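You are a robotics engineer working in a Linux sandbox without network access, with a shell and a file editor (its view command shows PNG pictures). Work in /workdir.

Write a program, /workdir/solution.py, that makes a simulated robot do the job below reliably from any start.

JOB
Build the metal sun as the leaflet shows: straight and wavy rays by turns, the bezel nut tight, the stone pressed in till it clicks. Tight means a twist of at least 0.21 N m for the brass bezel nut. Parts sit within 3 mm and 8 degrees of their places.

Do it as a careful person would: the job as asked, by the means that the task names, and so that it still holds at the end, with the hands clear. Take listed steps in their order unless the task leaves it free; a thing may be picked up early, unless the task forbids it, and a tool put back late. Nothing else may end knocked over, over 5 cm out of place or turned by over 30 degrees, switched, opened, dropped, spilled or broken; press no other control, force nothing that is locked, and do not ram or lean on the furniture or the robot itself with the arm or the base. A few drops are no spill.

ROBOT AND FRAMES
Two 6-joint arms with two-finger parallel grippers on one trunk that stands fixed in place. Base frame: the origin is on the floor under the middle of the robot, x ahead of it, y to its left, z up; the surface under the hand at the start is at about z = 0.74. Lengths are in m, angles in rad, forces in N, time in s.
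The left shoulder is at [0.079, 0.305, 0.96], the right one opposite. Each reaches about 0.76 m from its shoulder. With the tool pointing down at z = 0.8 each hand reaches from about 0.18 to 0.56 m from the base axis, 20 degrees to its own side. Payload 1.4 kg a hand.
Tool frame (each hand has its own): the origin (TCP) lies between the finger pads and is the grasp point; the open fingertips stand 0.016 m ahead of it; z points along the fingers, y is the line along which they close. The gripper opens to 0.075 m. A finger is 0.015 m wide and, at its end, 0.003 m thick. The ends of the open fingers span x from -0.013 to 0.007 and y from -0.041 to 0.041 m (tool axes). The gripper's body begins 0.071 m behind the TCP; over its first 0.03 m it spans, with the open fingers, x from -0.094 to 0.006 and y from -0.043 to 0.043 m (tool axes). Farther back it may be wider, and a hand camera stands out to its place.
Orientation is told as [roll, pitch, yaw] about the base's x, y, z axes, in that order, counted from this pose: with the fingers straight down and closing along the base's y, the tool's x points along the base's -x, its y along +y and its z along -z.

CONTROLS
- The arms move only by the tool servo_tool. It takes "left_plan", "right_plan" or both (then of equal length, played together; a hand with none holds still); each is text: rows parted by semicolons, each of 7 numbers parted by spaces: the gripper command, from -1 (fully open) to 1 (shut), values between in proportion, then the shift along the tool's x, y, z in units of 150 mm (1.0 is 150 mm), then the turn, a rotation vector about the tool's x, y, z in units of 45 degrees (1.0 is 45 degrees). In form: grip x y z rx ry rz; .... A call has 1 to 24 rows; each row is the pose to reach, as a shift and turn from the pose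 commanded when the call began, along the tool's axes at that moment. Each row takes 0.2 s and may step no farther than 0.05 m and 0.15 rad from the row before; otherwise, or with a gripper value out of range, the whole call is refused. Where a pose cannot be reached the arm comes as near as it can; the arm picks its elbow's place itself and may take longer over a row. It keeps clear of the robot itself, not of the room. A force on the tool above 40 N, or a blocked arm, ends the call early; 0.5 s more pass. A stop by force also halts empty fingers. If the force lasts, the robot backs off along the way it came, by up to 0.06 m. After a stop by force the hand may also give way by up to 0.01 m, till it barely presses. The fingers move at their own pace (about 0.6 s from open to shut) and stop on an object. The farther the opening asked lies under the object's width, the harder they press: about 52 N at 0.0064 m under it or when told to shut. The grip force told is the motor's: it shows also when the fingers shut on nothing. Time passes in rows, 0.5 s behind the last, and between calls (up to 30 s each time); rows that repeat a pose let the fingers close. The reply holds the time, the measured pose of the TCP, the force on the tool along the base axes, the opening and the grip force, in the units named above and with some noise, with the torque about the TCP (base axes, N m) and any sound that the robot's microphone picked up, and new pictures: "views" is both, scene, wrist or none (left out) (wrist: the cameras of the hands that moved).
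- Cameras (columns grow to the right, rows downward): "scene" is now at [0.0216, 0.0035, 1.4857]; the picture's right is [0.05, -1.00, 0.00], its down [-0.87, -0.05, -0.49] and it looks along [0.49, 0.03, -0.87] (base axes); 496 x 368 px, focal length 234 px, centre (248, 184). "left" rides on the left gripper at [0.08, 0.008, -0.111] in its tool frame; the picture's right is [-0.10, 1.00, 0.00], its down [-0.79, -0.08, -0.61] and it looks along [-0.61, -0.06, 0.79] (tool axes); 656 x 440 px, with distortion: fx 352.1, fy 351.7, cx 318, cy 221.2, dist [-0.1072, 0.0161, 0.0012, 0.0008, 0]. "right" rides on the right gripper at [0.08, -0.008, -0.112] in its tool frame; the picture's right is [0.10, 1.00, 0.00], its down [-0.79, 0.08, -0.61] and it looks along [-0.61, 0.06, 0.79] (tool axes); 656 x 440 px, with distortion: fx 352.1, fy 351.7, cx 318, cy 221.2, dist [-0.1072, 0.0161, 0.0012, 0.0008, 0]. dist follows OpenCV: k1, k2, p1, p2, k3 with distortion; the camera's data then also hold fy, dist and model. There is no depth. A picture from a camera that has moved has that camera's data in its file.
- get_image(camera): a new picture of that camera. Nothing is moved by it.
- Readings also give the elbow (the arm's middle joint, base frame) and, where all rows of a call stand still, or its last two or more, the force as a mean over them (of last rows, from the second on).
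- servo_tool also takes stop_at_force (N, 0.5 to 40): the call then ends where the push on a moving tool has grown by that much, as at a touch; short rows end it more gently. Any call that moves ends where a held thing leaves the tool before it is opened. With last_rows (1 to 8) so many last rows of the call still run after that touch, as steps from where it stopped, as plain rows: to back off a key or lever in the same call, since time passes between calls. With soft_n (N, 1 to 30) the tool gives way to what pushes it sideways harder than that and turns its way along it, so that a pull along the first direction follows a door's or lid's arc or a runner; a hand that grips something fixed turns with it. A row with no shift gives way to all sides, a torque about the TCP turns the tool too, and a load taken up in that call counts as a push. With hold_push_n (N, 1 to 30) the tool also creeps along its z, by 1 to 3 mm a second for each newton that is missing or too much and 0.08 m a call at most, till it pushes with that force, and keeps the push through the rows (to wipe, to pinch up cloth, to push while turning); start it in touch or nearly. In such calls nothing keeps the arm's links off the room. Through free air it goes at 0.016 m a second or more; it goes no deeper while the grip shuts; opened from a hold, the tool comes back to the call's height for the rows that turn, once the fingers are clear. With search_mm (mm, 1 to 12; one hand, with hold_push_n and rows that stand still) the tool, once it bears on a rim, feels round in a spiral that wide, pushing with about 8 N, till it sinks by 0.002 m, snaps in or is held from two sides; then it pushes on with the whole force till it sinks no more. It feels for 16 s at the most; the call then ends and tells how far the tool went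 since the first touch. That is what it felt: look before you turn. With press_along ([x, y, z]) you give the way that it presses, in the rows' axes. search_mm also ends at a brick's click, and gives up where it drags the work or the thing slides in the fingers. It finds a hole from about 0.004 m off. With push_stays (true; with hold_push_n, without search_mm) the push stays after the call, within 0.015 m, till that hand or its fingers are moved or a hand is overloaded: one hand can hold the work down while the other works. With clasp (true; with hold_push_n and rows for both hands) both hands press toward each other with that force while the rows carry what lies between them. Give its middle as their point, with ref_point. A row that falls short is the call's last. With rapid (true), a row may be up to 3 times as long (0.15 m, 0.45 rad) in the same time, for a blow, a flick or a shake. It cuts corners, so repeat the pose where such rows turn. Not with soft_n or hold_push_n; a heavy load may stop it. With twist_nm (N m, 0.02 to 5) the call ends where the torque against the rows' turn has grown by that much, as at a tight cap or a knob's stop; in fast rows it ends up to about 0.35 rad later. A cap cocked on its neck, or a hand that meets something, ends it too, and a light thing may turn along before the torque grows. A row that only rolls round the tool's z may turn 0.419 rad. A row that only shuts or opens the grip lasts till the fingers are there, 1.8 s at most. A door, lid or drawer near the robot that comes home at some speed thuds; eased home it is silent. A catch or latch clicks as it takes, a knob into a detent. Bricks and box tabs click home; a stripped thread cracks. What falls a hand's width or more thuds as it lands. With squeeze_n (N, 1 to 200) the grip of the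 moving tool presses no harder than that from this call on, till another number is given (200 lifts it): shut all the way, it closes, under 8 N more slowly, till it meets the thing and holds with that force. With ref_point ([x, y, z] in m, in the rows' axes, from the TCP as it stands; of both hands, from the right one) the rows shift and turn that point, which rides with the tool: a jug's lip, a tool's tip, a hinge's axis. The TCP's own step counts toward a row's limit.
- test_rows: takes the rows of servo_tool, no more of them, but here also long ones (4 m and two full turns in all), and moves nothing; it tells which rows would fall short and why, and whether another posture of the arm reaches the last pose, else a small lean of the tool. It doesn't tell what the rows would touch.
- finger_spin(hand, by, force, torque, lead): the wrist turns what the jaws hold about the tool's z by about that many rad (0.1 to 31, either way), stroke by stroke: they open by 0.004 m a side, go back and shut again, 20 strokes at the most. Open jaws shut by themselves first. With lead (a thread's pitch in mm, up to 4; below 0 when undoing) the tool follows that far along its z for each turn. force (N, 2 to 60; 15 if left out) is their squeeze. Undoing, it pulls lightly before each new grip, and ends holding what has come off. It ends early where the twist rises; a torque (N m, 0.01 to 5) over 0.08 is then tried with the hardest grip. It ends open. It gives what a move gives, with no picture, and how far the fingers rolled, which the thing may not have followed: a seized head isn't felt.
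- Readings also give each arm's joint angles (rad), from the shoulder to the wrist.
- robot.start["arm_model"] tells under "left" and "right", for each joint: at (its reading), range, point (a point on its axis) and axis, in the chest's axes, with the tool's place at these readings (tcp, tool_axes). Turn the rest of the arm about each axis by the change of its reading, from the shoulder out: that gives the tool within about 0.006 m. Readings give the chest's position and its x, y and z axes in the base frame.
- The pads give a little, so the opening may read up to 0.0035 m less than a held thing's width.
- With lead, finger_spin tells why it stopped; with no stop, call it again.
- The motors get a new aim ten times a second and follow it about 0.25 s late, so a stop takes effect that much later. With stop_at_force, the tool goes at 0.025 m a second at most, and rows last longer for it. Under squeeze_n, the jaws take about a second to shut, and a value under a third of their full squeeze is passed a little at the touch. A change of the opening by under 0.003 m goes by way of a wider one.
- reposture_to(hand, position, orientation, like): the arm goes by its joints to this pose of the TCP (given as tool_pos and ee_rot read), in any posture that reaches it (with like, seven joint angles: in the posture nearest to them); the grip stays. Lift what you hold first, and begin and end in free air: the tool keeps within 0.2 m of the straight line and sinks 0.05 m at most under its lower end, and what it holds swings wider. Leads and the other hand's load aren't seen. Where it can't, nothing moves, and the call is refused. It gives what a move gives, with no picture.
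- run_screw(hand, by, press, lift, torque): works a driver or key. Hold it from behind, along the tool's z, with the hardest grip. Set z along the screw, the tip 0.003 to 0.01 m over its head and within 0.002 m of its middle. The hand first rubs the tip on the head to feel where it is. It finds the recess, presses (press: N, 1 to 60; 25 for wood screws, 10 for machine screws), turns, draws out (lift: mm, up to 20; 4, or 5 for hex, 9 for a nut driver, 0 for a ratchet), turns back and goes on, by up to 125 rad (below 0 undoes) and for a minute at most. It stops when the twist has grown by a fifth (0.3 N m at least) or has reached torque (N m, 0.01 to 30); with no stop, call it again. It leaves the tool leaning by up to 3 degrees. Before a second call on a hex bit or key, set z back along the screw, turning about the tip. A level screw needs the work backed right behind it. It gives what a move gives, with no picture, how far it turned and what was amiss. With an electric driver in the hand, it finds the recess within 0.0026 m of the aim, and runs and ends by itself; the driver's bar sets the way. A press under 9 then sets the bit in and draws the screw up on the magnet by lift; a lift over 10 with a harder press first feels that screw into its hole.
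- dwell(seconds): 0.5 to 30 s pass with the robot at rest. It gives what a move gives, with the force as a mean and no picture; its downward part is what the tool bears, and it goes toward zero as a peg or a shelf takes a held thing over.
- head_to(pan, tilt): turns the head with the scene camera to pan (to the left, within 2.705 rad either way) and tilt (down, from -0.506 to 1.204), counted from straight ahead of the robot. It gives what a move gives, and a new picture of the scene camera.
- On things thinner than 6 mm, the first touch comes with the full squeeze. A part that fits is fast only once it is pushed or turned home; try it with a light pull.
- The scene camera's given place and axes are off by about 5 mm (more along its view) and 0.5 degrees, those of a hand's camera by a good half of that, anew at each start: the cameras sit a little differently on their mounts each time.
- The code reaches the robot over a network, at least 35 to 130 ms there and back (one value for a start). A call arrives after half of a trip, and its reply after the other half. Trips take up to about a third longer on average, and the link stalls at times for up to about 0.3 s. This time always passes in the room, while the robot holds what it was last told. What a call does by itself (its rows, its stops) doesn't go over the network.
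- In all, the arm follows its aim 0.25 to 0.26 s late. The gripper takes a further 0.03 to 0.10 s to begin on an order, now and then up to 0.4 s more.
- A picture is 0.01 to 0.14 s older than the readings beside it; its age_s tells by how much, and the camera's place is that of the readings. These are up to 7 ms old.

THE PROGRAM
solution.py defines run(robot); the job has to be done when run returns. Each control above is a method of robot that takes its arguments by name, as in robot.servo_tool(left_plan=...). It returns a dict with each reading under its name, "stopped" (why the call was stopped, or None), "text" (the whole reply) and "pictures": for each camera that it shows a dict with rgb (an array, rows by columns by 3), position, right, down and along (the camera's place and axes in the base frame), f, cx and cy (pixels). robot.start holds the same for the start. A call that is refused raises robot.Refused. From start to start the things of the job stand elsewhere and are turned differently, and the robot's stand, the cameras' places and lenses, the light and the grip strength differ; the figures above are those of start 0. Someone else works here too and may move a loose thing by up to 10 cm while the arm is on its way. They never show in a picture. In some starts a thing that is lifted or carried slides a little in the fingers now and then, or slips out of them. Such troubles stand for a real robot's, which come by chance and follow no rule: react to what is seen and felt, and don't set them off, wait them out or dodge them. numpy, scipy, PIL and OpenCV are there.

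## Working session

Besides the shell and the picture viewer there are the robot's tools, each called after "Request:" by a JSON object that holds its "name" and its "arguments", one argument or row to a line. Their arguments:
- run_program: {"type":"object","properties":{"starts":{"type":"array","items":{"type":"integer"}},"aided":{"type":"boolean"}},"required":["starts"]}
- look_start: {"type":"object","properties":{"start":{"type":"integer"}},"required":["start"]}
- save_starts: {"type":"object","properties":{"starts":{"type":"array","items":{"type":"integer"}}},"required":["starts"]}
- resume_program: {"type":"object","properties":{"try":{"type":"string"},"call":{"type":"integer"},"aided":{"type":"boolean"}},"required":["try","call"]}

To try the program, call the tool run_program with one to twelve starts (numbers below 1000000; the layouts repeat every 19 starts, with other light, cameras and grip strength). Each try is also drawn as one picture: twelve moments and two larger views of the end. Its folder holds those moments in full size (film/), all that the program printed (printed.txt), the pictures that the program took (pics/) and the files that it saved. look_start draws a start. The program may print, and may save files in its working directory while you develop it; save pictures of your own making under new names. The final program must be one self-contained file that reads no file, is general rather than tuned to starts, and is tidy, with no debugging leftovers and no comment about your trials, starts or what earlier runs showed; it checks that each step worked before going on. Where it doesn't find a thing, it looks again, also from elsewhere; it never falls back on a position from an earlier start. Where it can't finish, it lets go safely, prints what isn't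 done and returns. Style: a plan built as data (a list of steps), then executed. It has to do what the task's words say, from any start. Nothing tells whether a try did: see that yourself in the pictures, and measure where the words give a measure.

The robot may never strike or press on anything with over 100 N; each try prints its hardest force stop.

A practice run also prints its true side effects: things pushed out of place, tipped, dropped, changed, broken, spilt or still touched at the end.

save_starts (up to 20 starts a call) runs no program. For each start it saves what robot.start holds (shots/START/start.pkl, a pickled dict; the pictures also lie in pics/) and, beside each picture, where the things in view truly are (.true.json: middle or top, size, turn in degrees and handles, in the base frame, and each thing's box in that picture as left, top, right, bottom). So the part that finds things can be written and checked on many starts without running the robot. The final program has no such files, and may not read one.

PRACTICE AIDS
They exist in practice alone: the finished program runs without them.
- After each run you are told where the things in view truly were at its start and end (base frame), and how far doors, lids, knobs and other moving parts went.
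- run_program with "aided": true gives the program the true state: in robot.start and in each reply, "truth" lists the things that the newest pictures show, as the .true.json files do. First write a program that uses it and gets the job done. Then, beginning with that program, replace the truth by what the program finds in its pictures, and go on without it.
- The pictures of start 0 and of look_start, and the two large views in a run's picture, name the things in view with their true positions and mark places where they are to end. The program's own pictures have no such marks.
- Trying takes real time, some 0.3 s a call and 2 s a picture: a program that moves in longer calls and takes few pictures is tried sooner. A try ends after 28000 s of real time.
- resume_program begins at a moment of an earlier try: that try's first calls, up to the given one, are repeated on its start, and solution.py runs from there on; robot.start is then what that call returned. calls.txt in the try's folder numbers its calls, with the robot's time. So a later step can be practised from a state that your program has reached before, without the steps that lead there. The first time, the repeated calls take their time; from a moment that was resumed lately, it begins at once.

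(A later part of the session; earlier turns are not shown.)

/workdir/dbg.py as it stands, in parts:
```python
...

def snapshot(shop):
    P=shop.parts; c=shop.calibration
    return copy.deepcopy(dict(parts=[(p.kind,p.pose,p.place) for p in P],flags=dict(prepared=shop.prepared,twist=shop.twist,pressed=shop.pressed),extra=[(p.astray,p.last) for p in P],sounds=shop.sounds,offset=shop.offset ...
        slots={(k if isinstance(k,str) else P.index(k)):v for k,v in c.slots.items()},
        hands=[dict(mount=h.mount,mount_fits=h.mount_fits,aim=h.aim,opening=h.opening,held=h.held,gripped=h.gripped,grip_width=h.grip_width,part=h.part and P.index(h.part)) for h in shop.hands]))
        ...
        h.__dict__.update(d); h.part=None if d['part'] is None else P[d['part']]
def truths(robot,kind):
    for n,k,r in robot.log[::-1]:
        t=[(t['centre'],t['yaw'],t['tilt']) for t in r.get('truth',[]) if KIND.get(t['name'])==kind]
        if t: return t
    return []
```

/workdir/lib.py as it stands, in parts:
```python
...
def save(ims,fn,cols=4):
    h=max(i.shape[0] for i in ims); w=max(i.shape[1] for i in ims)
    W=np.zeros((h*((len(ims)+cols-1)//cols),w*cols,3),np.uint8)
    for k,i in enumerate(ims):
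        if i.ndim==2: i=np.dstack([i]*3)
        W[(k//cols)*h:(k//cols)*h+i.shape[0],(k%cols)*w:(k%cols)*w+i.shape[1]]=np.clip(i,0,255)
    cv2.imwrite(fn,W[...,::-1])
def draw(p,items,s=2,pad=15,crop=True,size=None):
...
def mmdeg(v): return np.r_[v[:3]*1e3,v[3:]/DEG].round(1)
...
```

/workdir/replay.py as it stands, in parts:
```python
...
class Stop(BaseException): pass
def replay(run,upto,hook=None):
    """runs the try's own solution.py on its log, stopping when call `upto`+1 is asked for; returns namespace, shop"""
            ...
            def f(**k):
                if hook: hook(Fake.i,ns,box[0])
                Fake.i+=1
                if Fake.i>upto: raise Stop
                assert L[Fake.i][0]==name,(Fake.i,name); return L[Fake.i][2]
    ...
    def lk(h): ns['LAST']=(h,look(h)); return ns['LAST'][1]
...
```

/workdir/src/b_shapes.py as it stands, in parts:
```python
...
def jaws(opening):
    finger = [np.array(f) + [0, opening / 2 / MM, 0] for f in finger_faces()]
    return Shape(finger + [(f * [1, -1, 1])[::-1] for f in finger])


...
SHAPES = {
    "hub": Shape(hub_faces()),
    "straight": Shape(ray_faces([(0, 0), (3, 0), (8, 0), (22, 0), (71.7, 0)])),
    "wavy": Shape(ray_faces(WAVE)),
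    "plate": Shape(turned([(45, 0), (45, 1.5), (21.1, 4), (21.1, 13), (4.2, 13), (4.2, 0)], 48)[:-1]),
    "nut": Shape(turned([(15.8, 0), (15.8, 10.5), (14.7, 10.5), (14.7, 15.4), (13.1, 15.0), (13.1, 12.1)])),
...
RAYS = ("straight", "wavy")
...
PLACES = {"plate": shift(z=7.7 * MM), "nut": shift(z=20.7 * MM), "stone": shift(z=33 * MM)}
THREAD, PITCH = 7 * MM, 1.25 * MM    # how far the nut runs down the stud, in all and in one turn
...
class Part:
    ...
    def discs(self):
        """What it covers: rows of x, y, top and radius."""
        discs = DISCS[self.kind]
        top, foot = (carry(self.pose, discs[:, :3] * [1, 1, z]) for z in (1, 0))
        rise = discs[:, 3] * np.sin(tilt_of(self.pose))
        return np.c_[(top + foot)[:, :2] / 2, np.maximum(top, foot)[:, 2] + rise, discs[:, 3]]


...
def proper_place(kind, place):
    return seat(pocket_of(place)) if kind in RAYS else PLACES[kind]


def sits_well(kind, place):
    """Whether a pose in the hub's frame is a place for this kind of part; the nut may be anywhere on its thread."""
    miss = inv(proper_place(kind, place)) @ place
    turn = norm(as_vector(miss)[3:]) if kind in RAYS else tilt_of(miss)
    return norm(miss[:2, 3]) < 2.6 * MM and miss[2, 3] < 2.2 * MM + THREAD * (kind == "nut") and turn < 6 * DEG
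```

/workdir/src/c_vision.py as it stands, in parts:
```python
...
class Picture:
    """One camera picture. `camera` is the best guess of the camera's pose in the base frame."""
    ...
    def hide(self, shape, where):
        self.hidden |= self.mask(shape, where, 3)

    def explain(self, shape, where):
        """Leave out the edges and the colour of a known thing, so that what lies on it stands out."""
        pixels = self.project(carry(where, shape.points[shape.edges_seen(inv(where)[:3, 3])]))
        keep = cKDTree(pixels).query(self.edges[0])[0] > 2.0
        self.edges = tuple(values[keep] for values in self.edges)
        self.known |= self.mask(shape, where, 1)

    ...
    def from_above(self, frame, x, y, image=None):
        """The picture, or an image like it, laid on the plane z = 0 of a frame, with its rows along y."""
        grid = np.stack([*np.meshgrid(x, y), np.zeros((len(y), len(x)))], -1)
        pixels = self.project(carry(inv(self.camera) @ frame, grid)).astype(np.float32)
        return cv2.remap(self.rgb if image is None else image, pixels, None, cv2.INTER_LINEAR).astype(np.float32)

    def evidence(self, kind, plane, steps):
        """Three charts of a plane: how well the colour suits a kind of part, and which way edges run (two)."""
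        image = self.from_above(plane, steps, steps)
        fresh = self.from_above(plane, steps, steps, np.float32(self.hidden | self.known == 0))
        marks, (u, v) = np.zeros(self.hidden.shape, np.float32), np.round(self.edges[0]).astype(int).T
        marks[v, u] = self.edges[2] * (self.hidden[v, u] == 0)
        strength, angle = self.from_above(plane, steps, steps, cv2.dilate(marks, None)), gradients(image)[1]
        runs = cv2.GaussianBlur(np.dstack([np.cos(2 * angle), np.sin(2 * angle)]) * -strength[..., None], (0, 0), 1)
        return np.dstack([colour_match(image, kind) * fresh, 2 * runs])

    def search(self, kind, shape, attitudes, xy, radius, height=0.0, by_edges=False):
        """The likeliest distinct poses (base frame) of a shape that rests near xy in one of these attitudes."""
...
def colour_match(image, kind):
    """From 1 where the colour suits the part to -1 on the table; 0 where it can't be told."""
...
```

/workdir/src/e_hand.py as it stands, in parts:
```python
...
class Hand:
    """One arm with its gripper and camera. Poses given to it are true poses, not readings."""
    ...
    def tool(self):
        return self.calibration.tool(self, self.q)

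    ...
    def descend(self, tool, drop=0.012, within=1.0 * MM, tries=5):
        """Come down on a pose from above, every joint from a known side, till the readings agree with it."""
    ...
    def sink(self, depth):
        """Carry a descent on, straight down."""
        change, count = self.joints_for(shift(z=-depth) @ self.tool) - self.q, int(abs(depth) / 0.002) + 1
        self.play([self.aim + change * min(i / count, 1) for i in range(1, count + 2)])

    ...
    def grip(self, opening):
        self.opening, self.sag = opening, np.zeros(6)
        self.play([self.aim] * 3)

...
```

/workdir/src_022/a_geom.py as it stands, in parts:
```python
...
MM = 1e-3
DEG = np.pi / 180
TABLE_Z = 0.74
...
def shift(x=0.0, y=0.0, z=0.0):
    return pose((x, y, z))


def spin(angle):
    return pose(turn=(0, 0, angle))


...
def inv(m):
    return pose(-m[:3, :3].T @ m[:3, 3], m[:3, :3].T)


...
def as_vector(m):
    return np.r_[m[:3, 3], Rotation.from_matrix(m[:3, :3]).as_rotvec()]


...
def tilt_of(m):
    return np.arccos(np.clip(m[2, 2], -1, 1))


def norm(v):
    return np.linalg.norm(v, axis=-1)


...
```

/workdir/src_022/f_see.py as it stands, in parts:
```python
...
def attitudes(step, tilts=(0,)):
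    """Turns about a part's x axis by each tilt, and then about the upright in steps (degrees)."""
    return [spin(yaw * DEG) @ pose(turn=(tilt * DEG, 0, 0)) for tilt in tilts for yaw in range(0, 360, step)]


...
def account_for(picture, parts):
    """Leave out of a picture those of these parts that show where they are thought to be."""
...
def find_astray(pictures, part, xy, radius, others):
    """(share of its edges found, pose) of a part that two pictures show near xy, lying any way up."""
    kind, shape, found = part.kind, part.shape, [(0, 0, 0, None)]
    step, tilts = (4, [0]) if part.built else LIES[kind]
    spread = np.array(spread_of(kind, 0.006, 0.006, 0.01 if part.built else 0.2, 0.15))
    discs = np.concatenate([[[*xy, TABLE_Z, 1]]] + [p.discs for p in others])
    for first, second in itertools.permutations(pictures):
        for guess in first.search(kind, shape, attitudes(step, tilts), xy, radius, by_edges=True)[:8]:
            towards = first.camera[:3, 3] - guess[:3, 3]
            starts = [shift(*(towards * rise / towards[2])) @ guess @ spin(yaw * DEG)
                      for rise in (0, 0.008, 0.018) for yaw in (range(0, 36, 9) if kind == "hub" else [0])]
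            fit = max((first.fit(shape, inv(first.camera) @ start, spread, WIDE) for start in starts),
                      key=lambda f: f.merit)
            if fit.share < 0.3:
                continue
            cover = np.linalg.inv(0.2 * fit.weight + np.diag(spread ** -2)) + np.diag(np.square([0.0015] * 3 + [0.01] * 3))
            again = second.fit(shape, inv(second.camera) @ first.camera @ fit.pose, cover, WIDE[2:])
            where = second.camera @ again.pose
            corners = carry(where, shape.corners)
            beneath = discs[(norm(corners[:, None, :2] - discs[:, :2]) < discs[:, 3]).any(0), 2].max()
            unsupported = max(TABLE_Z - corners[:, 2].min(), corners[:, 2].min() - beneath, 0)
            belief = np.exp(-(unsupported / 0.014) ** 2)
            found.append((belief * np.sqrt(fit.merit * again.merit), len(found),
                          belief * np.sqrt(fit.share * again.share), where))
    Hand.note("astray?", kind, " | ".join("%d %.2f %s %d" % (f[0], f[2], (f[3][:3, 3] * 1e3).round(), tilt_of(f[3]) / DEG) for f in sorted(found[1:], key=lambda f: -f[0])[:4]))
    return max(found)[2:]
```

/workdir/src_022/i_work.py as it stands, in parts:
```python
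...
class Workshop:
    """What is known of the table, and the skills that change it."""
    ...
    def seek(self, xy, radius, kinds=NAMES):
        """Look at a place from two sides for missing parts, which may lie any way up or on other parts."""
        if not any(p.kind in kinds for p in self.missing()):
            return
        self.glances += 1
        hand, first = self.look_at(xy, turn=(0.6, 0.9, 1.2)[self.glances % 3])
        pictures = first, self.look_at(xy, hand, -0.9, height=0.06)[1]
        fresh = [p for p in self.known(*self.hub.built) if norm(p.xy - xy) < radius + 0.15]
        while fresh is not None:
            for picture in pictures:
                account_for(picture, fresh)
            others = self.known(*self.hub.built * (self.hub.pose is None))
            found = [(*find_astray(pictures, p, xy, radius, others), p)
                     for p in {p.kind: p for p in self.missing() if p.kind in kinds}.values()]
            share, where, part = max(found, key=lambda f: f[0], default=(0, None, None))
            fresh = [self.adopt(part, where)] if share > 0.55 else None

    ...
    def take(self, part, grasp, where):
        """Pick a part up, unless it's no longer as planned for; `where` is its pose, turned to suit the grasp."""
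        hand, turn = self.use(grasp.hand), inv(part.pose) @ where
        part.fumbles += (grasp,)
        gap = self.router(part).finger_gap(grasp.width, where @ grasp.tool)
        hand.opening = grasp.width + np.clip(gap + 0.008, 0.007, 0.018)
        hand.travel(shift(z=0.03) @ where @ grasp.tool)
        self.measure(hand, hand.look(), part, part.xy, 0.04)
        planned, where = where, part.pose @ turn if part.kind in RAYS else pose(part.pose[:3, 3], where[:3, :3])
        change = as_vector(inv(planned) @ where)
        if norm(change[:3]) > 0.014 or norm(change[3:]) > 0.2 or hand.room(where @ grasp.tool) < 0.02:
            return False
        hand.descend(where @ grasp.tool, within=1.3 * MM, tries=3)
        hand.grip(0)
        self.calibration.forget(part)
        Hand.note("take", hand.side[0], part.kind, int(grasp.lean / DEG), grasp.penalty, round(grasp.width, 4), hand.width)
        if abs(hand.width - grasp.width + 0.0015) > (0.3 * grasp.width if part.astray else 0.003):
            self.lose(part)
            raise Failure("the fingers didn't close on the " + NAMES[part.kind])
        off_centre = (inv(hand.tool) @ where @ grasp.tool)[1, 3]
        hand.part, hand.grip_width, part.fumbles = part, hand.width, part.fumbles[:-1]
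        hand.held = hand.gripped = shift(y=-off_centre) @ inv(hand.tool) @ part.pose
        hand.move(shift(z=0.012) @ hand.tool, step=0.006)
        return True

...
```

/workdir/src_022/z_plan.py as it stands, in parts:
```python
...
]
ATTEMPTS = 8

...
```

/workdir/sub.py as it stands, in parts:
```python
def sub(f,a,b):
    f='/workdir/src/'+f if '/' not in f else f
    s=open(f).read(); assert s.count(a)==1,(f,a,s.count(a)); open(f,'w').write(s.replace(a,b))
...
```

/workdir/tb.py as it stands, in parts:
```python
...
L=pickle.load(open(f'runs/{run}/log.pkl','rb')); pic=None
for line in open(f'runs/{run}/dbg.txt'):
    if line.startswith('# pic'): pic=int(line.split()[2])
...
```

```bash
cd /workdir && cat lib.py replay.py tc.py pv.py tr.sh sub.py; ls runs | tail -15; df -h /workdir | tail -1; du -sh runs
```

```text
import pickle,glob,time,numpy as np
np.set_printoptions(suppress=True,linewidth=200,precision=3)
for _f in sorted(glob.glob('/workdir/src/[a-z]_*.py')): exec(compile(open(_f).read(),_f,'exec'))
def save(ims,fn,cols=4):
    h=max(i.shape[0] for i in ims); w=max(i.shape[1] for i in ims)
    W=np.zeros((h*((len(ims)+cols-1)//cols),w*cols,3),np.uint8)
    for k,i in enumerate(ims):
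        if i.ndim==2: i=np.dstack([i]*3)
        W[(k//cols)*h:(k//cols)*h+i.shape[0],(k%cols)*w:(k%cols)*w+i.shape[1]]=np.clip(i,0,255)
    cv2.imwrite(fn,W[...,::-1])
def draw(p,items,s=2,pad=15,crop=True,size=None):
    U=[p.project(carry(M,sh.points[sh.edges_seen(inv(M)[:3,3])])) for sh,M in items]; uv=np.concatenate(U)
    x0,y0=np.maximum(uv.min(0)-pad,0).astype(int); x1,y1=np.minimum(uv.max(0)+pad,p.rgb.shape[1::-1]).astype(int)
    if not crop or x1<=x0 or y1<=y0: x0=y0=0; y1,x1=p.rgb.shape[:2]
    if size: s=size/max(x1-x0,y1-y0)
    im=cv2.resize(p.rgb[y0:y1,x0:x1],None,fx=s,fy=s,interpolation=cv2.INTER_CUBIC)
    for u,col in zip(U,[(255,0,255),(0,255,255),(0,255,0),(0,0,255)]*9):
        for a,b in (u[p.shows(u)]-[x0,y0]+.5)*s-.5: cv2.circle(im,(int(round(a)),int(round(b))),0,col,-1)
    return im
KIND={'sun hub':'hub','straight brass ray':'straight','wavy copper ray':'wavy','copper face plate':'plate','brass bezel nut':'nut','turquoise centre stone':'stone'}
def true_pose(t):
    k=KIND[t['name']]; off={'straight':(.0282,0),'wavy':(.0232,.0015)}.get(k,(0,0))
    return on_table(t['centre'][:2],t['yaw']*DEG,t['foot_top_z'][0]-.74)@shift(-off[0],-off[1])
def read_tool(r,h): return pose(r[h+'_tool_pos'],Rotation.from_euler('xyz',r[h+'_ee_rot']).as_matrix()@DOWN)
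def mmdeg(v): return np.r_[v[:3]*1e3,v[3:]/DEG].round(1)
def replay_pic(run,i,L=None):
    """Picture of call i with a nominal camera, the last reply, and the side"""
    L=L or pickle.load(open(f'runs/{run}/log.pkl','rb')); side,data=list(L[i][2]['pictures'].items())[0]
    r=next(l[2] for l in L[i::-1] if 'left_tool_pos' in l[2]); p=Picture(data)
    if side!='scene': p.hide(jaws(r[side+'_gripper_width']),inv(Hand.MOUNTS[side]))
    return p,r,side
def sightings(what,runs='*'):
    for f in sorted(glob.glob(f'v/set_018_start{runs}.pkl')):
        S=[e for e in pickle.load(open(f,'rb')) if e['what'] in what]; L=pickle.load(open(f"runs/{f[6:-4]}/log.pkl","rb"))
        for e in S:
            e['data']=L[e['call']][2]['pictures'][e['side']]; e['truth']=L[e['call']][2]['truth']; yield e
def pic_of(e):
    p=Picture(e['data']); p.camera=e['camera']; p.hide(jaws(e['width']),inv(e['mount'])); return p
def sun_of(e): return Shape.joined([(SHAPES['hub'],np.eye(4))]+[(SHAPES[k],m) for k,m in e['built']])
def commands(L):
    """per servo call: (index, side, arm, aims of rows (joint angles), q before, q after, reply, kwargs)"""
    arms={s:Arm(L[0][2]['arm_model'][s],L[0][2]['chest position']) for s in SIDES}
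    Q={s:np.array(L[0][2][s+'_joint angles'])[Arm.JOINTS] for s in SIDES}; A={s:arms[s].forward(Q[s]) for s in SIDES}
    for i,(n,k,r) in enumerate(L):
        for s in SIDES:
            if s+'_plan' in k:
                T=np.array([A[s]@as_pose(np.array(x.split(),float)[1:]*([.15]*3+[np.pi/4]*3)) for x in k[s+'_plan'].split(';')])
                q=np.array(r[s+'_joint angles'])[Arm.JOINTS]; yield i,s,arms[s],arms[s].inverse(T)[0],Q[s],q,r,k
                Q[s]=q; A[s]=arms[s].forward(q) if r['stopped'] else T[-1]
def light(run):
    """the log without pictures (cached)"""
    import os
    f=f'runs/{run}/light.pkl'
    if not os.path.exists(f):
        L=pickle.load(open(f'runs/{run}/log.pkl','rb')); pickle.dump([(n,k,{a:b for a,b in r.items() if a!='pictures'}) for n,k,r in L],open(f,'wb'))
    return pickle.load(open(f,'rb'))
import pickle,os,sys,numpy as np
class Stop(BaseException): pass
def replay(run,upto,hook=None):
    """runs the try's own solution.py on its log, stopping when call `upto`+1 is asked for; returns namespace, shop"""
    L=pickle.load(open(f'/workdir/runs/{run}/log.pkl','rb')); ns={'__name__':'sol'}; cwd=os.getcwd(); os.chdir('/tmp')
    sys.modules['sol']=type(sys)('sol'); ns=sys.modules['sol'].__dict__
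    exec(compile(open(f'/workdir/runs/{run}/solution.py').read(),'sol','exec'),ns)
    class Fake:
        start=L[0][2]; i=0
        class Refused(Exception): pass
        def __getattr__(s,name):
            def f(**k):
                if hook: hook(Fake.i,ns,box[0])
                Fake.i+=1
                if Fake.i>upto: raise Stop
                assert L[Fake.i][0]==name,(Fake.i,name); return L[Fake.i][2]
            return f
    box=[]; W=ns['Workshop']; old=W.__init__
    def init(s,r): old(s,r); box.append(s)
    W.__init__=init; ns['Spy'].save=lambda s:None
    look=ns['Hand'].look
    def lk(h): ns['LAST']=(h,look(h)); return ns['LAST'][1]
    ns['Hand'].look=lk
    try: ns['run'](Fake())
    except Stop: pass
    os.chdir(cwd); return ns,box[0]
import sys
from lib import *
# tc.py RUN a b [name] : readings and truths over calls
L=pickle.load(open(f'runs/{sys.argv[1]}/log.pkl','rb')); name=sys.argv[4] if len(sys.argv)>4 else None; rows=len(sys.argv)>5
arms={s:Arm(L[0][2]['arm_model'][s],L[0][2]['chest position']) for s in SIDES}; last=L[0][2]
for i in range(int(sys.argv[2]),int(sys.argv[3])+1):
    n,k,r=L[i]; side=next((s for s in SIDES if s+'_plan' in k),None); txt=''
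    if side:
        txt='%s rows %d pos %s q %s F %s w %.4f %s'%(side[0],k[side+'_plan'].count(';')+1,r[side+'_tool_pos'],np.array(r[side+'_joint angles'])[Arm.JOINTS].round(2),r[side+'_force'],r[side+'_gripper_width'],(r['stopped'] or '')[:60])
    print(i,n,txt,[(t['centre'],t['yaw'],t['tilt']) for t in r.get('truth',[]) if KIND.get(t['name'])==name] if name and 'pictures' in r and r['pictures'] else '')
    if side and rows:
        A=read_tool(next(l[2] for l in L[i-1::-1] if 'left_tool_pos' in l[2]),side)
        print('     ',' '.join(str(((A@as_pose(np.array(x.split(),float)[1:]*([.15]*3+[np.pi/4]*3)))[:3,3]*1e3).round().astype(int)).replace(' ',',').replace(',,',',') for x in k[side+'_plan'].split(';')))
import sys
from lib import *
# pv.py scale cols RUN:callno ...
sc=float(sys.argv[1]); cols=int(sys.argv[2]); ims=[]; cache={}
for a in sys.argv[3:]:
    if ':' in a: run,a=a.split(':')
    if run not in cache: cache[run]=pickle.load(open(sorted(glob.glob(f'runs/{run.replace("_","_start")}'))[-1]+'/log.pkl','rb'))
    L=cache[run]
    im=cv2.resize(list(L[int(a)][2]['pictures'].values())[0]['rgb'],None,fx=sc,fy=sc,interpolation=cv2.INTER_AREA if sc<1 else cv2.INTER_CUBIC); cv2.putText(im,run+':'+a,(3,14),0,.5,(255,0,255),1); ims.append(im)
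save(ims,'v/a.png',cols)
#!/bin/sh
# tr.sh RUN_S [before] [after]: context of each trouble
grep -v -E '^(descend|# [0-9]+ head_to|sits (straight|wavy).* (0\.[89][0-9]*|1\.0)$)' runs/$1/dbg.txt | awk '/^# pic/{p=$3;next} {printf "%s|%s\n",p,$0}' | grep -B${2:-4} -A${3:-6} TROUBLE | cut -c1-190
def sub(f,a,b):
    f='/workdir/src/'+f if '/' not in f else f
    s=open(f).read(); assert s.count(a)==1,(f,a,s.count(a)); open(f,'w').write(s.replace(a,b))
def between(f,a,z,b):
    """replace from the start of a up to (not including) z"""
    f='/workdir/src/'+f if '/' not in f else f
    s=open(f).read(); assert s.count(a)==1,(f,a,s.count(a)); i=s.index(a); j=s.index(z,i+1) if z else len(s)
    open(f,'w').write(s[:i]+b+s[j:])
020_start3
020_start8
021_start0
022_start0
022_start11
022_start13
022_start14
022_start15
022_start17
022_start18
022_start3
022_start5
022_start6
022_start8
022_start9
/dev/vda        252G  8.8G   73G  11% /
7.1G	runs
```

```bash
cd /workdir && grep -n "stone" runs/022_start6/dbg.txt | tail -40 | cut -c1-220; ./py tc.py 022_start6 150 160 2>&1 | cut -c1-220
```

```text
797:astray? stone 17 0.42 [464. 104. 758.] 146 | 16 0.39 [466. 100. 755.] 33 | 16 0.40 [465. 101. 756.] 143 | 14 0.34 [466. 100. 755.] 37
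800:astray? stone 27 0.48 [469. 109. 764.] 142 | 23 0.49 [467. 104. 757.] 32 | 21 0.43 [469. 109. 765.] 145 | 20 0.42 [476. 129. 764.] 146
803:astray? stone 20 0.42 [466. 108. 764.] 141 | 19 0.37 [467. 102. 757.] 34 | 15 0.39 [467. 111. 771.] 165 | 12 0.38 [472. 147. 758.] 88
804:TROUBLE not found lying ready: stone
805:===== set the stone on the bezel 680
807:survey 2 [-10.5  -8.8] ['stone']
810:astray? stone 18 0.41 [467. 100. 755.] 36 | 17 0.38 [464. 106. 764.] 143 | 16 0.38 [467. 100. 755.] 36 | 14 0.36 [462. 103. 756.] 145
813:astray? stone 25 0.47 [468. 109. 765.] 146 | 24 0.45 [469. 109. 765.] 143 | 23 0.42 [468. 108. 763.] 143 | 22 0.49 [477. 129. 764.] 145
816:astray? stone 21 0.48 [464. 129. 756.] 121 | 18 0.40 [466. 102. 756.] 37 | 18 0.43 [464. 109. 765.] 143 | 18 0.40 [464. 108. 764.] 140
817:TROUBLE not found lying ready: stone
818:===== set the stone on the bezel 695
820:survey 2 [-10.5  -8.8] ['stone']
823:astray? stone 18 0.39 [464. 106. 762.] 143 | 16 0.39 [463. 105. 761.] 139 | 11 0.36 [467. 110. 770.] 165 | 11 0.33 [481. 119. 745.] 34
826:astray? stone 24 0.44 [469. 109. 764.] 143 | 24 0.47 [477. 128. 764.] 143 | 24 0.46 [466. 104. 757.] 32 | 24 0.48 [476. 132. 761.] 159
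829:astray? stone 17 0.40 [465. 108. 765.] 142 | 15 0.35 [481. 120. 746.] 37 | 14 0.34 [479. 125. 754.] 146 | 13 0.33 [479. 124. 753.] 151
830:TROUBLE not found lying ready: stone
831:===== set the stone on the bezel 710
833:survey 2 [-10.5  -8.8] ['stone']
836:astray? stone 21 0.42 [466.  99. 753.] 38 | 18 0.39 [463. 105. 762.] 140 | 18 0.40 [466. 100. 755.] 36 | 17 0.43 [466. 109. 768.] 160
839:astray? stone 27 0.45 [469. 109. 764.] 143 | 22 0.44 [476. 129. 764.] 146 | 21 0.44 [468. 110. 765.] 145 | 19 0.38 [469. 106. 758.] 33
842:astray? stone 15 0.36 [466. 102. 757.] 36 | 14 0.35 [467. 102. 756.] 37 | 9 0.30 [464. 107. 764.] 141 | 9 0.30 [479. 123. 751.] 31
843:TROUBLE not found lying ready: stone
844:===== set the stone on the bezel 725
846:survey 2 [-10.5  -8.8] ['stone']
849:astray? stone 20 0.39 [467. 101. 755.] 38 | 19 0.46 [466. 109. 769.] 160 | 19 0.41 [463. 105. 760.] 139 | 15 0.34 [466. 101. 755.] 35
852:astray? stone 24 0.43 [467. 108. 763.] 143 | 23 0.42 [468. 108. 763.] 143 | 22 0.45 [468. 110. 765.] 145 | 19 0.40 [469. 109. 765.] 143
855:astray? stone 18 0.41 [467. 103. 756.] 37 | 16 0.41 [464. 109. 764.] 142 | 16 0.43 [466. 111. 770.] 162 | 16 0.38 [466. 102. 756.] 34
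856:TROUBLE not found lying ready: stone
857:===== set the stone on the bezel 740
859:survey 2 [-10.5  -8.8] ['stone']
862:astray? stone 18 0.37 [464. 106. 765.] 143 | 18 0.37 [467. 100. 756.] 37 | 17 0.36 [464. 106. 765.] 143 | 17 0.42 [463. 146. 750.] 87
865:astray? stone 25 0.43 [468. 107. 763.] 145 | 21 0.43 [477. 129. 765.] 146 | 19 0.40 [467. 104. 758.] 32 | 19 0.40 [469. 109. 765.] 142
868:astray? stone 16 0.35 [467. 102. 756.] 38 | 14 0.37 [480. 120. 746.] 37 | 10 0.32 [479. 127. 758.] 154 | 7 0.28 [479. 127. 755.] 150
869:TROUBLE not found lying ready: stone
870:===== set the stone on the bezel 755
872:survey 2 [-10.5  -8.8] ['stone']
875:astray? stone 19 0.42 [463. 104. 763.] 142 | 18 0.39 [467. 100. 756.] 37 | 16 0.38 [464. 104. 763.] 143 | 15 0.35 [467. 100. 756.] 36
878:astray? stone 25 0.44 [476. 132. 763.] 143 | 23 0.45 [469. 109. 765.] 143 | 22 0.41 [476. 131. 765.] 144 | 22 0.40 [481. 131. 757.] 34
881:astray? stone 20 0.41 [464. 108. 765.] 142 | 20 0.41 [466. 102. 756.] 36 | 18 0.39 [466. 102. 756.] 35 | 16 0.39 [465. 111. 774.] 150
882:TROUBLE not found lying ready: stone
150 servo_tool l rows 24 pos [0.2023, 0.4094, 0.9415] q [-0.69 -0.23  2.17  1.14  1.53 -0.  ] F [-0.5, -1.0, -0.8] w 0.0750  
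151 servo_tool l rows 3 pos [0.1814, 0.4333, 0.9492] q [-0.87 -0.21  2.13  1.18  1.53 -0.01] F [-0.1, -1.9, -1.5] w 0.0750  
152 head_to  
153 servo_tool l rows 21 pos [0.3932, -0.1199, 0.7832] q [ 0.89  1.23  0.66  1.04  1.4  -0.63] F [-5.8, 6.5, -0.3] w 0.0360  
154 get_image  
155 servo_tool l rows 9 pos [0.3985, -0.1283, 0.765] q [ 0.9   1.28  0.63  1.    1.4  -0.65] F [1.2, -0.8, 0.6] w 0.0360  
156 servo_tool l rows 9 pos [0.3979, -0.1278, 0.7651] q [ 0.9   1.28  0.63  1.    1.4  -0.65] F [-1.8, 2.5, -0.5] w 0.0360  
157 servo_tool l rows 9 pos [0.401, -0.1293, 0.771] q [ 0.89  1.28  0.61  1.01  1.39 -0.66] F [-2.6, 3.9, 1.4] w 0.0360  
158 servo_tool l rows 3 pos [0.4021, -0.1311, 0.7737] q [ 0.9   1.28  0.59  1.02  1.4  -0.65] F [3.1, -2.5, 3.1] w 0.0000  
159 servo_tool l rows 3 pos [0.4023, -0.1313, 0.7739] q [ 0.9   1.28  0.59  1.01  1.4  -0.65] F [-4.0, 3.6, 0.4] w 0.0109  
160 servo_tool l rows 5 pos [0.4019, -0.13, 0.8047] q [ 0.89  1.26  0.52  1.11  1.4  -0.65] F [-0.8, 2.2, -0.8] w 0.0109  
```

```bash
cd /workdir && grep -n -B12 -A3 "TROUBLE the fingers" runs/022_start6/dbg.txt | cut -c1-200 | head -40; ./py tc.py 022_start6 153 158 x rows | cut -c1-400; grep -n -B14 -A3 "TROUBLE not seated" runs/022_start6/dbg.txt | grep -v -E "sits (straight|wavy)" | cut -c1-200; grep -n "# pic" runs/022_start6/dbg.txt | tail -50 | head -12
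```

```text
162-sits straight [ 0.9  0.  -0.  -0.1  0.2  0.4] 0.98
163-sits straight [ 0.   0.1 -0.2  0.1  0.3 -0.1] 0.98
164-sits straight [ 0.4  0.  -0.1  0.1  0.3  0.2] 0.97
165-===== put a straight ray into pocket 7 149
166-# 152 head_to None {}
167-survey 11 [-8.8 -6. ] []
168-# pic 154
169-measure l straight [ 400.2 -128.1  742.1   -0.     0.    91.9] 0.98
170-descend [-1.4  0.3 -4.2  0.2  0.1  0. ] [-0. -0. -9.  7. -0. -0.]
171-descend [-2.6  0.6 -4.2  0.4  0.1 -0.1] [ -1.  -0. -21.  14.  -1.  -1.]
172-descend [ 0.7 -1.5  2.1 -0.5  0.1 -0.2] [ -1.   0. -19.  13.   2.  -0.]
173-take l straight 12 0.4 0.018 0.0
174:TROUBLE the fingers didn't close on the straight ray
175-===== put a straight ray into pocket 7 158
176-# 162 head_to None {}
177-survey 10 [-9.6 -6.7] ['straight']
153 servo_tool l rows 21 pos [0.3932, -0.1199, 0.7832] q [ 0.89  1.23  0.66  1.04  1.4  -0.63] F [-5.8, 6.5, -0.3] w 0.0360  
      [196,399,939] [208,368,931] [218,340,923] [229,308,911] [246,277,906] [258,246,898] [265,231,894] [270,215,890] [282,183,882] [292,149,874] [303,118,865] [315,87,857] [326,56,849] [334,29,840] [346,-2,832] [357,-32,824] [369,-63,815] [381,-94,807] [,392,-124,799] [,393,-126,777] [,393,-126,777]
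154 get_image  []
155 servo_tool l rows 9 pos [0.3985, -0.1283, 0.765] q [ 0.9   1.28  0.63  1.    1.4  -0.65] F [1.2, -0.8, 0.6] w 0.0360  
      [,403,-123,794] [,403,-123,794] [,398,-121,771] [,398,-121,768] [,397,-122,765] [,396,-122,762] [,396,-122,760] [,396,-123,759] [,396,-123,759]
156 servo_tool l rows 9 pos [0.3979, -0.1278, 0.7651] q [ 0.9   1.28  0.63  1.    1.4  -0.65] F [-1.8, 2.5, -0.5] w 0.0360  
      [,406,-129,803] [,406,-129,803] [,402,-127,779] [,401,-127,776] [,401,-128,773] [,400,-128,771] [,399,-128,769] [,399,-129,767] [,399,-129,767]
157 servo_tool l rows 9 pos [0.401, -0.1293, 0.771] q [ 0.89  1.28  0.61  1.01  1.39 -0.66] F [-2.6, 3.9, 1.4] w 0.0360  
      [,406,-129,804] [,406,-129,804] [,402,-127,780] [,401,-127,777] [,401,-128,774] [,400,-128,772] [,400,-129,770] [,399,-129,768] [,399,-129,768]
158 servo_tool l rows 3 pos [0.4021, -0.1311, 0.7737] q [ 0.9   1.28  0.59  1.02  1.4  -0.65] F [3.1, -2.5, 3.1] w 0.0000  
      [,401,-129,771] [,401,-129,771] [,401,-129,771]
777-sun [-0.8  0.6  0.9  0.3 -0.1  0.2] 0.9 3674
778-sits plate [-0.   0.   1.2 -0.5 -0.1 -0. ] 0.67
779-sits nut [ 0.  -0.   0.3  0.4  0.7 -0. ] 0.86
780-sits stone [ 0.3 -0.5  2.9  0.7 -0.1 -0. ] 0.99
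791:TROUBLE not seated: stone
792-===== set the stone on the bezel 665
793-# 668 head_to None {}
794-survey 2 [-10.5  -8.8] ['stone']
731:# pic 628
737:# pic 639
739:# pic 644
743:# pic 650
750:# pic 654
757:# pic 658
761:# pic 663
776:# pic 665
795:# pic 670
796:# pic 672
798:# pic 674
799:# pic 676
```

```bash
cd /workdir && cat > /tmp/e1.py <<'EOF'
from sub import *
sub('b_shapes.py','''    """Whether a pose in the hub's frame is a place for this kind of part; the nut may be anywhere on its thread."""
    miss = inv(proper_place(kind, place)) @ place
    turn = norm(as_vector(miss)[3:]) if kind in RAYS else tilt_of(miss)
    return norm(miss[:2, 3]) < 2.6 * MM and miss[2, 3] < 2.2 * MM + THREAD * (kind == "nut") and turn < 6 * DEG''',
'''    """Whether a pose in the hub's frame is a place for this kind of part, be it not yet screwed or pressed home."""
    miss = inv(proper_place(kind, place)) @ place
    turn = norm(as_vector(miss)[3:]) if kind in RAYS else tilt_of(miss)
    rise = miss[2, 3] - {"nut": THREAD, "stone": 3 * MM}.get(kind, 0)
    return norm(miss[:2, 3]) < 2.6 * MM and rise < 2.2 * MM and turn < 6 * DEG''')
sub('z_plan.py','ATTEMPTS = 8','ATTEMPTS = 14')
sub('i_work.py','''        hand.descend(where @ grasp.tool, within=1.3 * MM, tries=3)
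        hand.grip(0)
''','''        hand.descend(where @ grasp.tool, within=1.3 * MM, tries=3)
        if (hand.tool - where @ grasp.tool)[2, 3] > MM:
            hand.sink((hand.tool - where @ grasp.tool)[2, 3])
        hand.grip(0)
''')
EOF
./py /tmp/e1.py
cat > /tmp/s1.py <<'EOF'
import sys
from replay import *
import lib
from lib import *
# collect seek pictures with the stone on the sun, and the sun pictures after the wrench
out={}
for run,calls in [('022_start6',[(670,672),(674,676)]),('022_start3',None),('022_start8',None),('022_start14',None),('022_start17',None)]:
    txt=open(f'runs/{run}/dbg.txt').read().split('TROUBLE not seated: stone')[1]
    pics=[int(l.split()[2]) for l in txt.split('\n') if l.startswith('# pic')][:4]
    got=[]
    def hook(i,ns,shop):
        if i in pics and 'LAST' in ns: pass
        if i-1 in pics or i in pics:
            pass
    L=None
    store={}
    def hook(i,ns,shop):
        if not store.get('patched'):
            store['patched']=1; H=ns['Hand']; lk=H.look
            def look(h):
                p=lk(h)
                if store['i'] in [x-1 for x in pics]:
                    got.append(dict(call=store['i']+1,side=h.side,camera=p.camera.copy(),width=h.width,mount=h.mount.copy(),parts=[(q.kind,q.pose,q.place) for q in shop.parts],last=shop.stone.last))
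                return p
            H.look=look
            ns['find_astray']=(lambda f:(lambda *a:(0,None) if store['i']>pics[0] else f(*a)))(ns['find_astray'])
        store['i']=i
    ns,shop=replay(run,pics[-1],hook)
    L=pickle.load(open(f'runs/{run}/log.pkl','rb'))
    for e in got: e['data']=L[e['call']][2]['pictures'][e['side']]; e['truth']=L[e['call']][2]['truth']
    out[run]=got; print(run,pics,len(got),flush=True); del L
pickle.dump(out,open('v/stone_on_sun.pkl','wb'))
EOF
(time timeout 570 ./py /tmp/s1.py) 2>&1 | tail -20
```

```text
Trouble (put a straight ray into pocket 7): the fingers didn't close on the straight ray.
Trouble (set the stone on the bezel): not seated: stone.
022_start6 [670, 672, 674, 676] 4
Trouble (put a straight ray into pocket 7): the straight ray has slipped out of the fingers.
Trouble (put a straight ray into pocket 7): the left arm was stopped in row 1 (left hand): the held thing left the tool; the commanded pose is now the measured one.
Trouble (set the stone on the bezel): not seated: stone.
022_start3 [595, 597, 599, 601] 4

real	9m30.029s
user	11m16.751s
sys	0m20.950s
```

```bash
cd /workdir && git status >/dev/null 2>&1; grep -n "stone\": 3" src/b_shapes.py; grep -n "ATTEMPTS =" src/z_plan.py; grep -n "hand.sink((hand" src/i_work.py
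cat >> lib.py <<'EOF'
def shop_at(run,call,L=None):
    """a Workshop (current code) restored from the last snapshot at or before a call, and the log"""
    L=L or pickle.load(open(f'runs/{run}/log.pkl','rb')); S=pickle.load(open(f'runs/{run}/states.pkl','rb')); k=max(c for c in S if c<=call)
    src=open('/workdir/dbg.py').read(); ns=dict(globals()); exec(src[src.index('def snapshot'):src.index('def truths')],ns)
    class R: start=L[0][2]
    Hand.note=staticmethod(lambda *a:print('   ',*a) if LOUD[0] else None)
    shop=Workshop(R); ns['restore'](shop,S[k][1]); return shop,L
LOUD=[True]
def look_of(shop,L,call):
    side,data=list(L[call][2]['pictures'].items())[0]; h=next(h for h in shop.hands if h.side==side)
    h.take(next(l[2] for l in L[call::-1] if 'left_tool_pos' in l[2])); p=Picture(data); p.camera=h.tool@h.mount; p.hide(jaws(h.width),inv(h.mount)); return h,p
EOF
cat > /tmp/s1.py <<'EOF'
from lib import *
out={}
for run in ['022_start6','022_start3','022_start8','022_start14','022_start17']:
    txt=open(f'runs/{run}/dbg.txt').read().split('TROUBLE not seated: stone')[1]
    pics=[int(l.split()[2]) for l in txt.split('\n') if l.startswith('# pic')][:6]
    shop,L=shop_at(run,pics[0]); got=[]
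    for c in pics:
        h,p=look_of(shop,L,c); got.append(p)
    out[run]=([(p.kind,p.pose,p.place,p.last) for p in shop.parts],[p.__dict__ for p in got]); print(run,pics,flush=True); del L
pickle.dump(out,open('v/stone_on_sun.pkl','wb'))
EOF
(time timeout 300 ./py /tmp/s1.py) 2>&1 | tail -20
```

```text
203:    rise = miss[2, 3] - {"nut": THREAD, "stone": 3 * MM}.get(kind, 0)
24:ATTEMPTS = 14
250:            hand.sink((hand.tool - where @ grasp.tool)[2, 3])
022_start6 [670, 672, 674, 676, 678, 680]
022_start3 [595, 597, 599, 601, 603, 605]
022_start8 [974, 976, 978, 980, 982, 984]
022_start14 [728, 730, 732, 734, 736, 738]
022_start17 [716, 718, 720, 722, 724, 726]

real	0m2.841s
user	0m2.114s
sys	0m0.730s
```

```bash
cd /workdir && cat > /tmp/e2.py <<'EOF'
from sub import *
sub('f_see.py','''            starts = [shift(*(towards * rise / towards[2])) @ guess @ spin(yaw * DEG)
                      for rise in (0, 0.008, 0.018) for yaw in (range(0, 36, 9) if kind == "hub" else [0])]
''','''            starts = [shift(*(towards * rise / towards[2])) @ guess @ spin(yaw * DEG)
                      for rise in rises for yaw in (range(0, 36, 9) if kind == "hub" else [0])]
''')
sub('f_see.py','''    for first, second in itertools.permutations(pictures):
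        for guess in first.search(kind, shape, attitudes(step, tilts), xy, radius, by_edges=True)[:8]:
''','''    rises = np.arange(0, max(discs[norm(discs[:, :2] - xy) < radius + 0.05, 2].max() - TABLE_Z + 0.004, 0.01), 0.008)
    for first, second in itertools.permutations(pictures):
        for guess in first.search(kind, shape, attitudes(step, tilts), xy, radius, by_edges=True)[:8]:
''')
EOF
./py /tmp/e2.py
cat > /tmp/s2.py <<'EOF'
from lib import *
Hand.note=staticmethod(lambda *a:print('   ',*a))
D=pickle.load(open('v/stone_on_sun.pkl','rb')); ims=[]
for run,(parts,pics) in D.items():
    P=[Part(k,a,b) for k,a,b,c in parts]; hub=P[0]; hub.fittings=P[1:]; stone=P[3]; stone.pose=stone.place=None
    for j in (0,2):
        ps=[]
        for d in pics[j:j+2]:
            p=Picture.__new__(Picture); p.__dict__.update(copy.deepcopy(d)); ps.append(p); account_for(p,[hub])
        t=time.time(); share,where=find_astray(ps,stone,hub.xy,0.05,[p for p in P if p.pose is not None])
        print(run,round(share,2),mmdeg(as_vector(inv(hub.pose)@where)),round(tilt_of(where)/DEG),round(time.time()-t,1))
        ims.append(draw(ps[1],[(SHAPES['stone'],inv(ps[1].camera)@where)],pad=40,size=260))
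save(ims,'v/a.png',5)
EOF
timeout 500 ./py /tmp/s2.py
```

```text
    astray? stone 19 0.35 [466. 118. 782.] 159 | 18 0.41 [464. 104. 758.] 144 | 16 0.39 [466. 100. 755.] 33 | 9 0.33 [462. 104. 759.] 126
022_start6 0.35 [  2.1   1.3  42.6  92.2 141.6  26.6] 160 2.6
    astray? stone 27 0.48 [469. 109. 764.] 142 | 21 0.44 [469. 109. 765.] 145 | 20 0.42 [476. 129. 764.] 146 | 20 0.41 [467. 108. 763.] 144
022_start6 0.48 [  3.6  10.3  25.1  84.8 129.5  43.5] 143 2.6
    astray? stone 49 0.47 [411. 169. 783.] 178 | 23 0.44 [410. 153. 760.] 146 | 22 0.42 [411. 152. 758.] 142 | 21 0.38 [414. 149. 753.] 34
022_start3 0.47 [  0.   -0.7  43.5 135.8 118.1   1.6] 179 2.5
    astray? stone 14 0.34 [414. 170. 778.] 129 | 14 0.37 [412. 159. 765.] 144 | 14 0.37 [413. 159. 765.] 144 | 13 0.39 [416. 155. 758.] 32
022_start3 0.34 [  -3.     2.1   38.4   52.8 -137.6  -64.1] 130 2.5
    astray? stone 16 0.40 [421. 218. 755.] 32 | 16 0.41 [422. 223. 763.] 146 | 15 0.41 [423. 223. 762.] 146 | 15 0.39 [420. 219. 755.] 33
022_start8 0.4 [ 17.9   4.3  14.8  19.2 -28.8 -75. ] 32 2.5
    astray? stone 15 0.43 [429. 243. 769.] 150 | 15 0.42 [429. 245. 767.] 148 | 15 0.44 [430. 224. 761.] 32 | 13 0.36 [425. 226. 765.] 142
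022_start8 0.43 [  -7.5    5.4   28.8  107.4 -116.1  -31.5] 151 2.6
    astray? stone 18 0.41 [495. 280. 764.] 145 | 16 0.40 [498. 275. 755.] 34 | 9 0.31 [495. 278. 760.] 141 | 8 0.30 [476. 329. 753.] 68
022_start14 0.41 [  -8.    10.9   23.9   87.1 -128.4  -39.2] 145 2.9
    astray? stone 17 0.39 [499. 304. 762.] 141 | 13 0.36 [502. 282. 757.] 31 | 13 0.33 [498. 305. 763.] 144 | 12 0.28 [496. 301. 778.] 54
022_start14 0.39 [ -0.5 -12.7  22.4 137.9  36.1  17.4] 141 2.6
    astray? stone 15 0.41 [472. 126. 764.] 141 | 14 0.39 [472. 126. 764.] 143 | 10 0.33 [470. 121. 757.] 34 | 9 0.35 [474. 122. 759.] 33
022_start17 0.41 [   0.2   12.3   23.6   68.1 -144.5  -53. ] 141 2.7
    astray? stone 15 0.37 [489. 146. 759.] 31 | 15 0.37 [483. 145. 767.] 147 | 14 0.39 [475. 130. 768.] 146 | 14 0.35 [483. 146. 767.] 147
022_start17 0.37 [-12.3 -10.7  19.5  25.   27.5 107.6] 31 3.5
```

View /workdir/v/a.png

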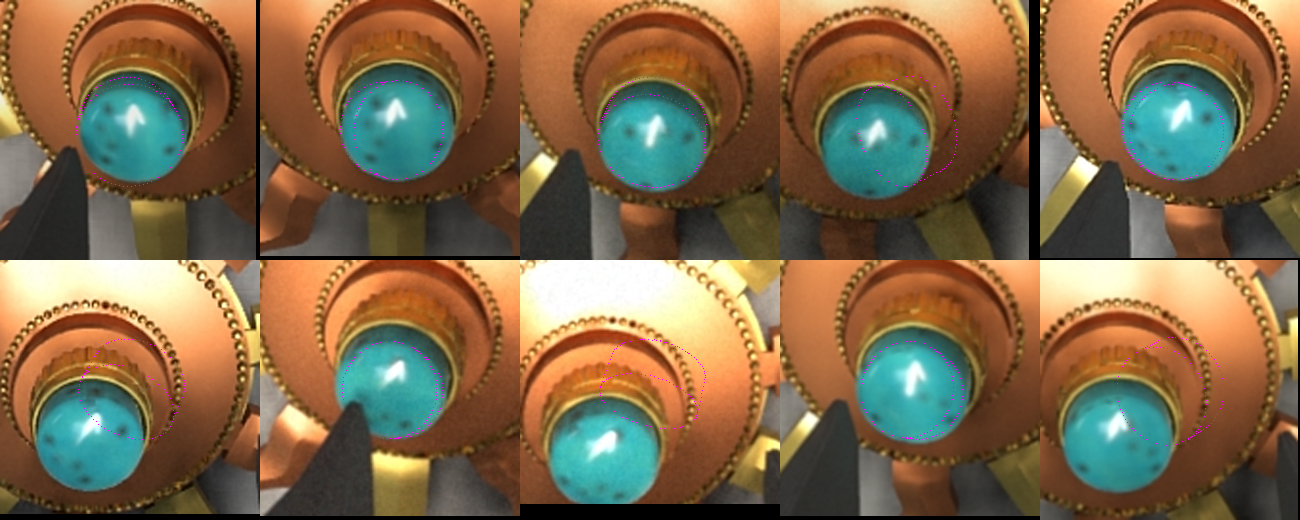

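```bash
cd /workdir && cat > /tmp/e2.py <<'EOF'
from sub import *
sub('f_see.py','''    rises = np.arange(0, max(discs[norm(discs[:, :2] - xy) < radius + 0.05, 2].max() - TABLE_Z + 0.004, 0.01), 0.008)
    for first, second in itertools.permutations(pictures):
        for guess in first.search(kind, shape, attitudes(step, tilts), xy, radius, by_edges=True)[:8]:
''','''    rises = np.arange(0, max(discs[norm(discs[:, :2] - xy) < radius + 0.05, 2].max() - TABLE_Z + 0.004, 0.01), 0.008)
    hints = [p.pose @ PLACES[kind] for p in others if p.kind == "hub" and kind in PLACES and norm(p.xy - xy) < radius]
    for first, second in itertools.permutations(pictures):
        for guess in first.search(kind, shape, attitudes(step, tilts), xy, radius, by_edges=True)[:8] + hints:
''')
sub('c_vision.py','''        fresh = self.from_above(plane, steps, steps, np.float32(self.hidden | self.known == 0))
''','''        fresh = self.from_above(plane, steps, steps, np.float32(self.hidden | self.known * (kind != "stone") == 0))
''')
EOF
./py /tmp/e2.py; timeout 500 ./py /tmp/s2.py
```

```text
    astray? stone 45 0.45 [467. 118. 783.] 179 | 45 0.45 [467. 118. 783.] 179 | 43 0.43 [467. 118. 783.] 179 | 43 0.43 [467. 118. 783.] 179
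022_start6 0.45 [   1.3    1.2   43.6 -130.7  123.4    0.7] 179 3.0
    astray? stone 58 0.46 [467. 121. 777.] 0 | 58 0.46 [466. 121. 777.] 0 | 27 0.48 [469. 109. 764.] 142 | 20 0.43 [476. 129. 764.] 146
022_start6 0.46 [ 0.2 -1.2 37.4  0.2  0.6 -0. ] 1 3.7
    astray? stone 48 0.42 [410. 169. 775.] 1 | 22 0.42 [411. 152. 759.] 142 | 22 0.43 [410. 154. 760.] 143 | 21 0.39 [411. 154. 762.] 145
022_start3 0.42 [ 0.8 -0.6 35.4  1.1  0.2  0. ] 1 3.1
    astray? stone 53 0.45 [411. 170. 776.] 1 | 52 0.45 [412. 170. 776.] 1 | 17 0.40 [416. 155. 759.] 35 | 14 0.34 [414. 170. 778.] 129
022_start3 0.45 [-0.6 -0.6 36.4  0.9 -0.1 -0. ] 1 3.3
    astray? stone 37 0.37 [421. 235. 775.] 1 | 37 0.37 [422. 236. 775.] 1 | 21 0.45 [426. 233. 772.] 24 | 21 0.36 [425. 239. 768.] 22
022_start8 0.37 [ 1.8 -0.2 34.5  1.8 -0.6  0. ] 2 3.2
    astray? stone 52 0.44 [422. 237. 777.] 0 | 52 0.44 [422. 237. 777.] 0 | 15 0.41 [429. 245. 767.] 148 | 15 0.44 [430. 242. 767.] 145
022_start8 0.44 [-0.5 -0.4 36.5  0.4 -0.1  0. ] 0 3.9
    astray? stone 22 0.30 [491. 292. 774.] 1 | 18 0.41 [495. 280. 764.] 145 | 15 0.41 [495. 282. 767.] 167 | 15 0.41 [495. 282. 767.] 167
022_start14 0.3 [ 1.   1.9 34.5  0.5  1.7  0. ] 2 3.1
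    astray? stone 53 0.47 [491. 294. 777.] 0 | 52 0.45 [491. 295. 776.] 0 | 17 0.40 [499. 304. 762.] 141 | 16 0.39 [500. 304. 762.] 140
022_start14 0.47 [ 2.  -0.6 37.1 -0.4  0.5 -0. ] 1 3.0
    astray? stone 18 0.32 [475. 136. 775.] 4 | 14 0.40 [472. 126. 764.] 141 | 14 0.39 [472. 126. 764.] 143 | 14 0.34 [474. 136. 781.] 120
022_start17 0.32 [-0.6  1.4 34.7  3.2  2.5 -0. ] 4 3.1
    astray? stone 48 0.42 [474. 140. 777.] 1 | 46 0.42 [474. 140. 777.] 1 | 16 0.37 [483. 146. 766.] 147 | 14 0.32 [477. 142. 781.] 126
022_start17 0.42 [ 1.1 -2.1 37.2  0.3  1.1 -0. ] 1 3.4
```

```bash
cd /workdir && cat > /tmp/e2.py <<'EOF'
from sub import *
sub('c_vision.py','''        keep = cKDTree(pixels).query(self.edges[0])[0] > 2.0
''','''        blue = cv2.dilate(np.uint8(colour_match(self.rgb.astype(np.float32), "stone") > 0), np.ones((5, 5)))
        u, v = np.round(self.edges[0]).astype(int).T
        keep = (cKDTree(pixels).query(self.edges[0])[0] > 2.0) | (blue[v, u] > 0) & (shape is not SHAPES["stone"])
''')
EOF
./py /tmp/e2.py; timeout 500 ./py /tmp/s2.py
```

```text
    astray? stone 154 0.86 [467. 118. 783.] 179 | 154 0.86 [467. 118. 783.] 179 | 153 0.85 [467. 118. 783.] 179 | 153 0.85 [467. 118. 783.] 179
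022_start6 0.86 [   1.1    0.9   44.1 -123.5 -130.8    0.4] 180 3.2
    astray? stone 152 0.86 [467. 122. 776.] 0 | 150 0.85 [467. 120. 776.] 1 | 97 0.75 [467. 122. 786.] 176 | 47 0.55 [467. 125. 790.] 148
022_start6 0.86 [-0.3 -1.9 37.1  0.4  0.7  0. ] 1 3.3
    astray? stone 143 0.84 [411. 168. 783.] 179 | 143 0.84 [411. 168. 783.] 179 | 143 0.84 [411. 168. 783.] 179 | 143 0.84 [411. 168. 783.] 179
022_start3 0.84 [   0.7    0.    43.7  -59.3 -169.8   -0.6] 179 3.9
    astray? stone 132 0.81 [412. 170. 776.] 2 | 131 0.81 [413. 170. 785.] 179 | 131 0.81 [413. 170. 785.] 179 | 130 0.81 [411. 169. 775.] 2
022_start3 0.81 [-0.9  0.2 36.5  2.  -0.   0. ] 2 3.8
    astray? stone 140 0.81 [422. 235. 783.] 179 | 140 0.81 [422. 235. 783.] 179 | 139 0.80 [422. 235. 783.] 179 | 138 0.79 [422. 235. 783.] 179
022_start8 0.81 [   1.8    0.3   43.2 -122.5  131.6    1.1] 179 4.0
    astray? stone 139 0.85 [422. 236. 776.] 1 | 137 0.84 [422. 238. 776.] 0 | 88 0.74 [422. 238. 786.] 176 | 79 0.70 [422. 238. 786.] 176
022_start8 0.85 [ 0.3  0.1 35.9  1.  -0.6 -0. ] 1 3.1
    astray? stone 123 0.80 [492. 291. 783.] 179 | 123 0.80 [492. 291. 783.] 179 | 123 0.79 [492. 291. 783.] 179 | 123 0.79 [492. 291. 783.] 179
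022_start14 0.8 [ -0.3   1.9  43.6  18.6 178.9  -0.3] 180 3.0
    astray? stone 141 0.86 [491. 295. 785.] 179 | 136 0.84 [491. 295. 776.] 1 | 132 0.83 [491. 294. 776.] 1 | 109 0.79 [492. 294. 785.] 178
022_start14 0.86 [  2.4  -1.4  45.2 -12.5 178.8   1. ] 179 3.0
    astray? stone 141 0.85 [473. 139. 776.] 2 | 140 0.83 [475. 138. 776.] 2 | 136 0.83 [474. 139. 783.] 178 | 60 0.61 [474. 140. 785.] 165
022_start17 0.85 [ 1.9 -0.5 36.   1.9  1.3 -0. ] 3 3.1
    astray? stone 130 0.79 [474. 139. 776.] 2 | 128 0.79 [475. 140. 776.] 2 | 125 0.78 [475. 141. 785.] 178 | 92 0.71 [475. 141. 786.] 177
022_start17 0.79 [ 0.7 -1.2 36.   1.6  1.9 -0.1] 3 3.1
```

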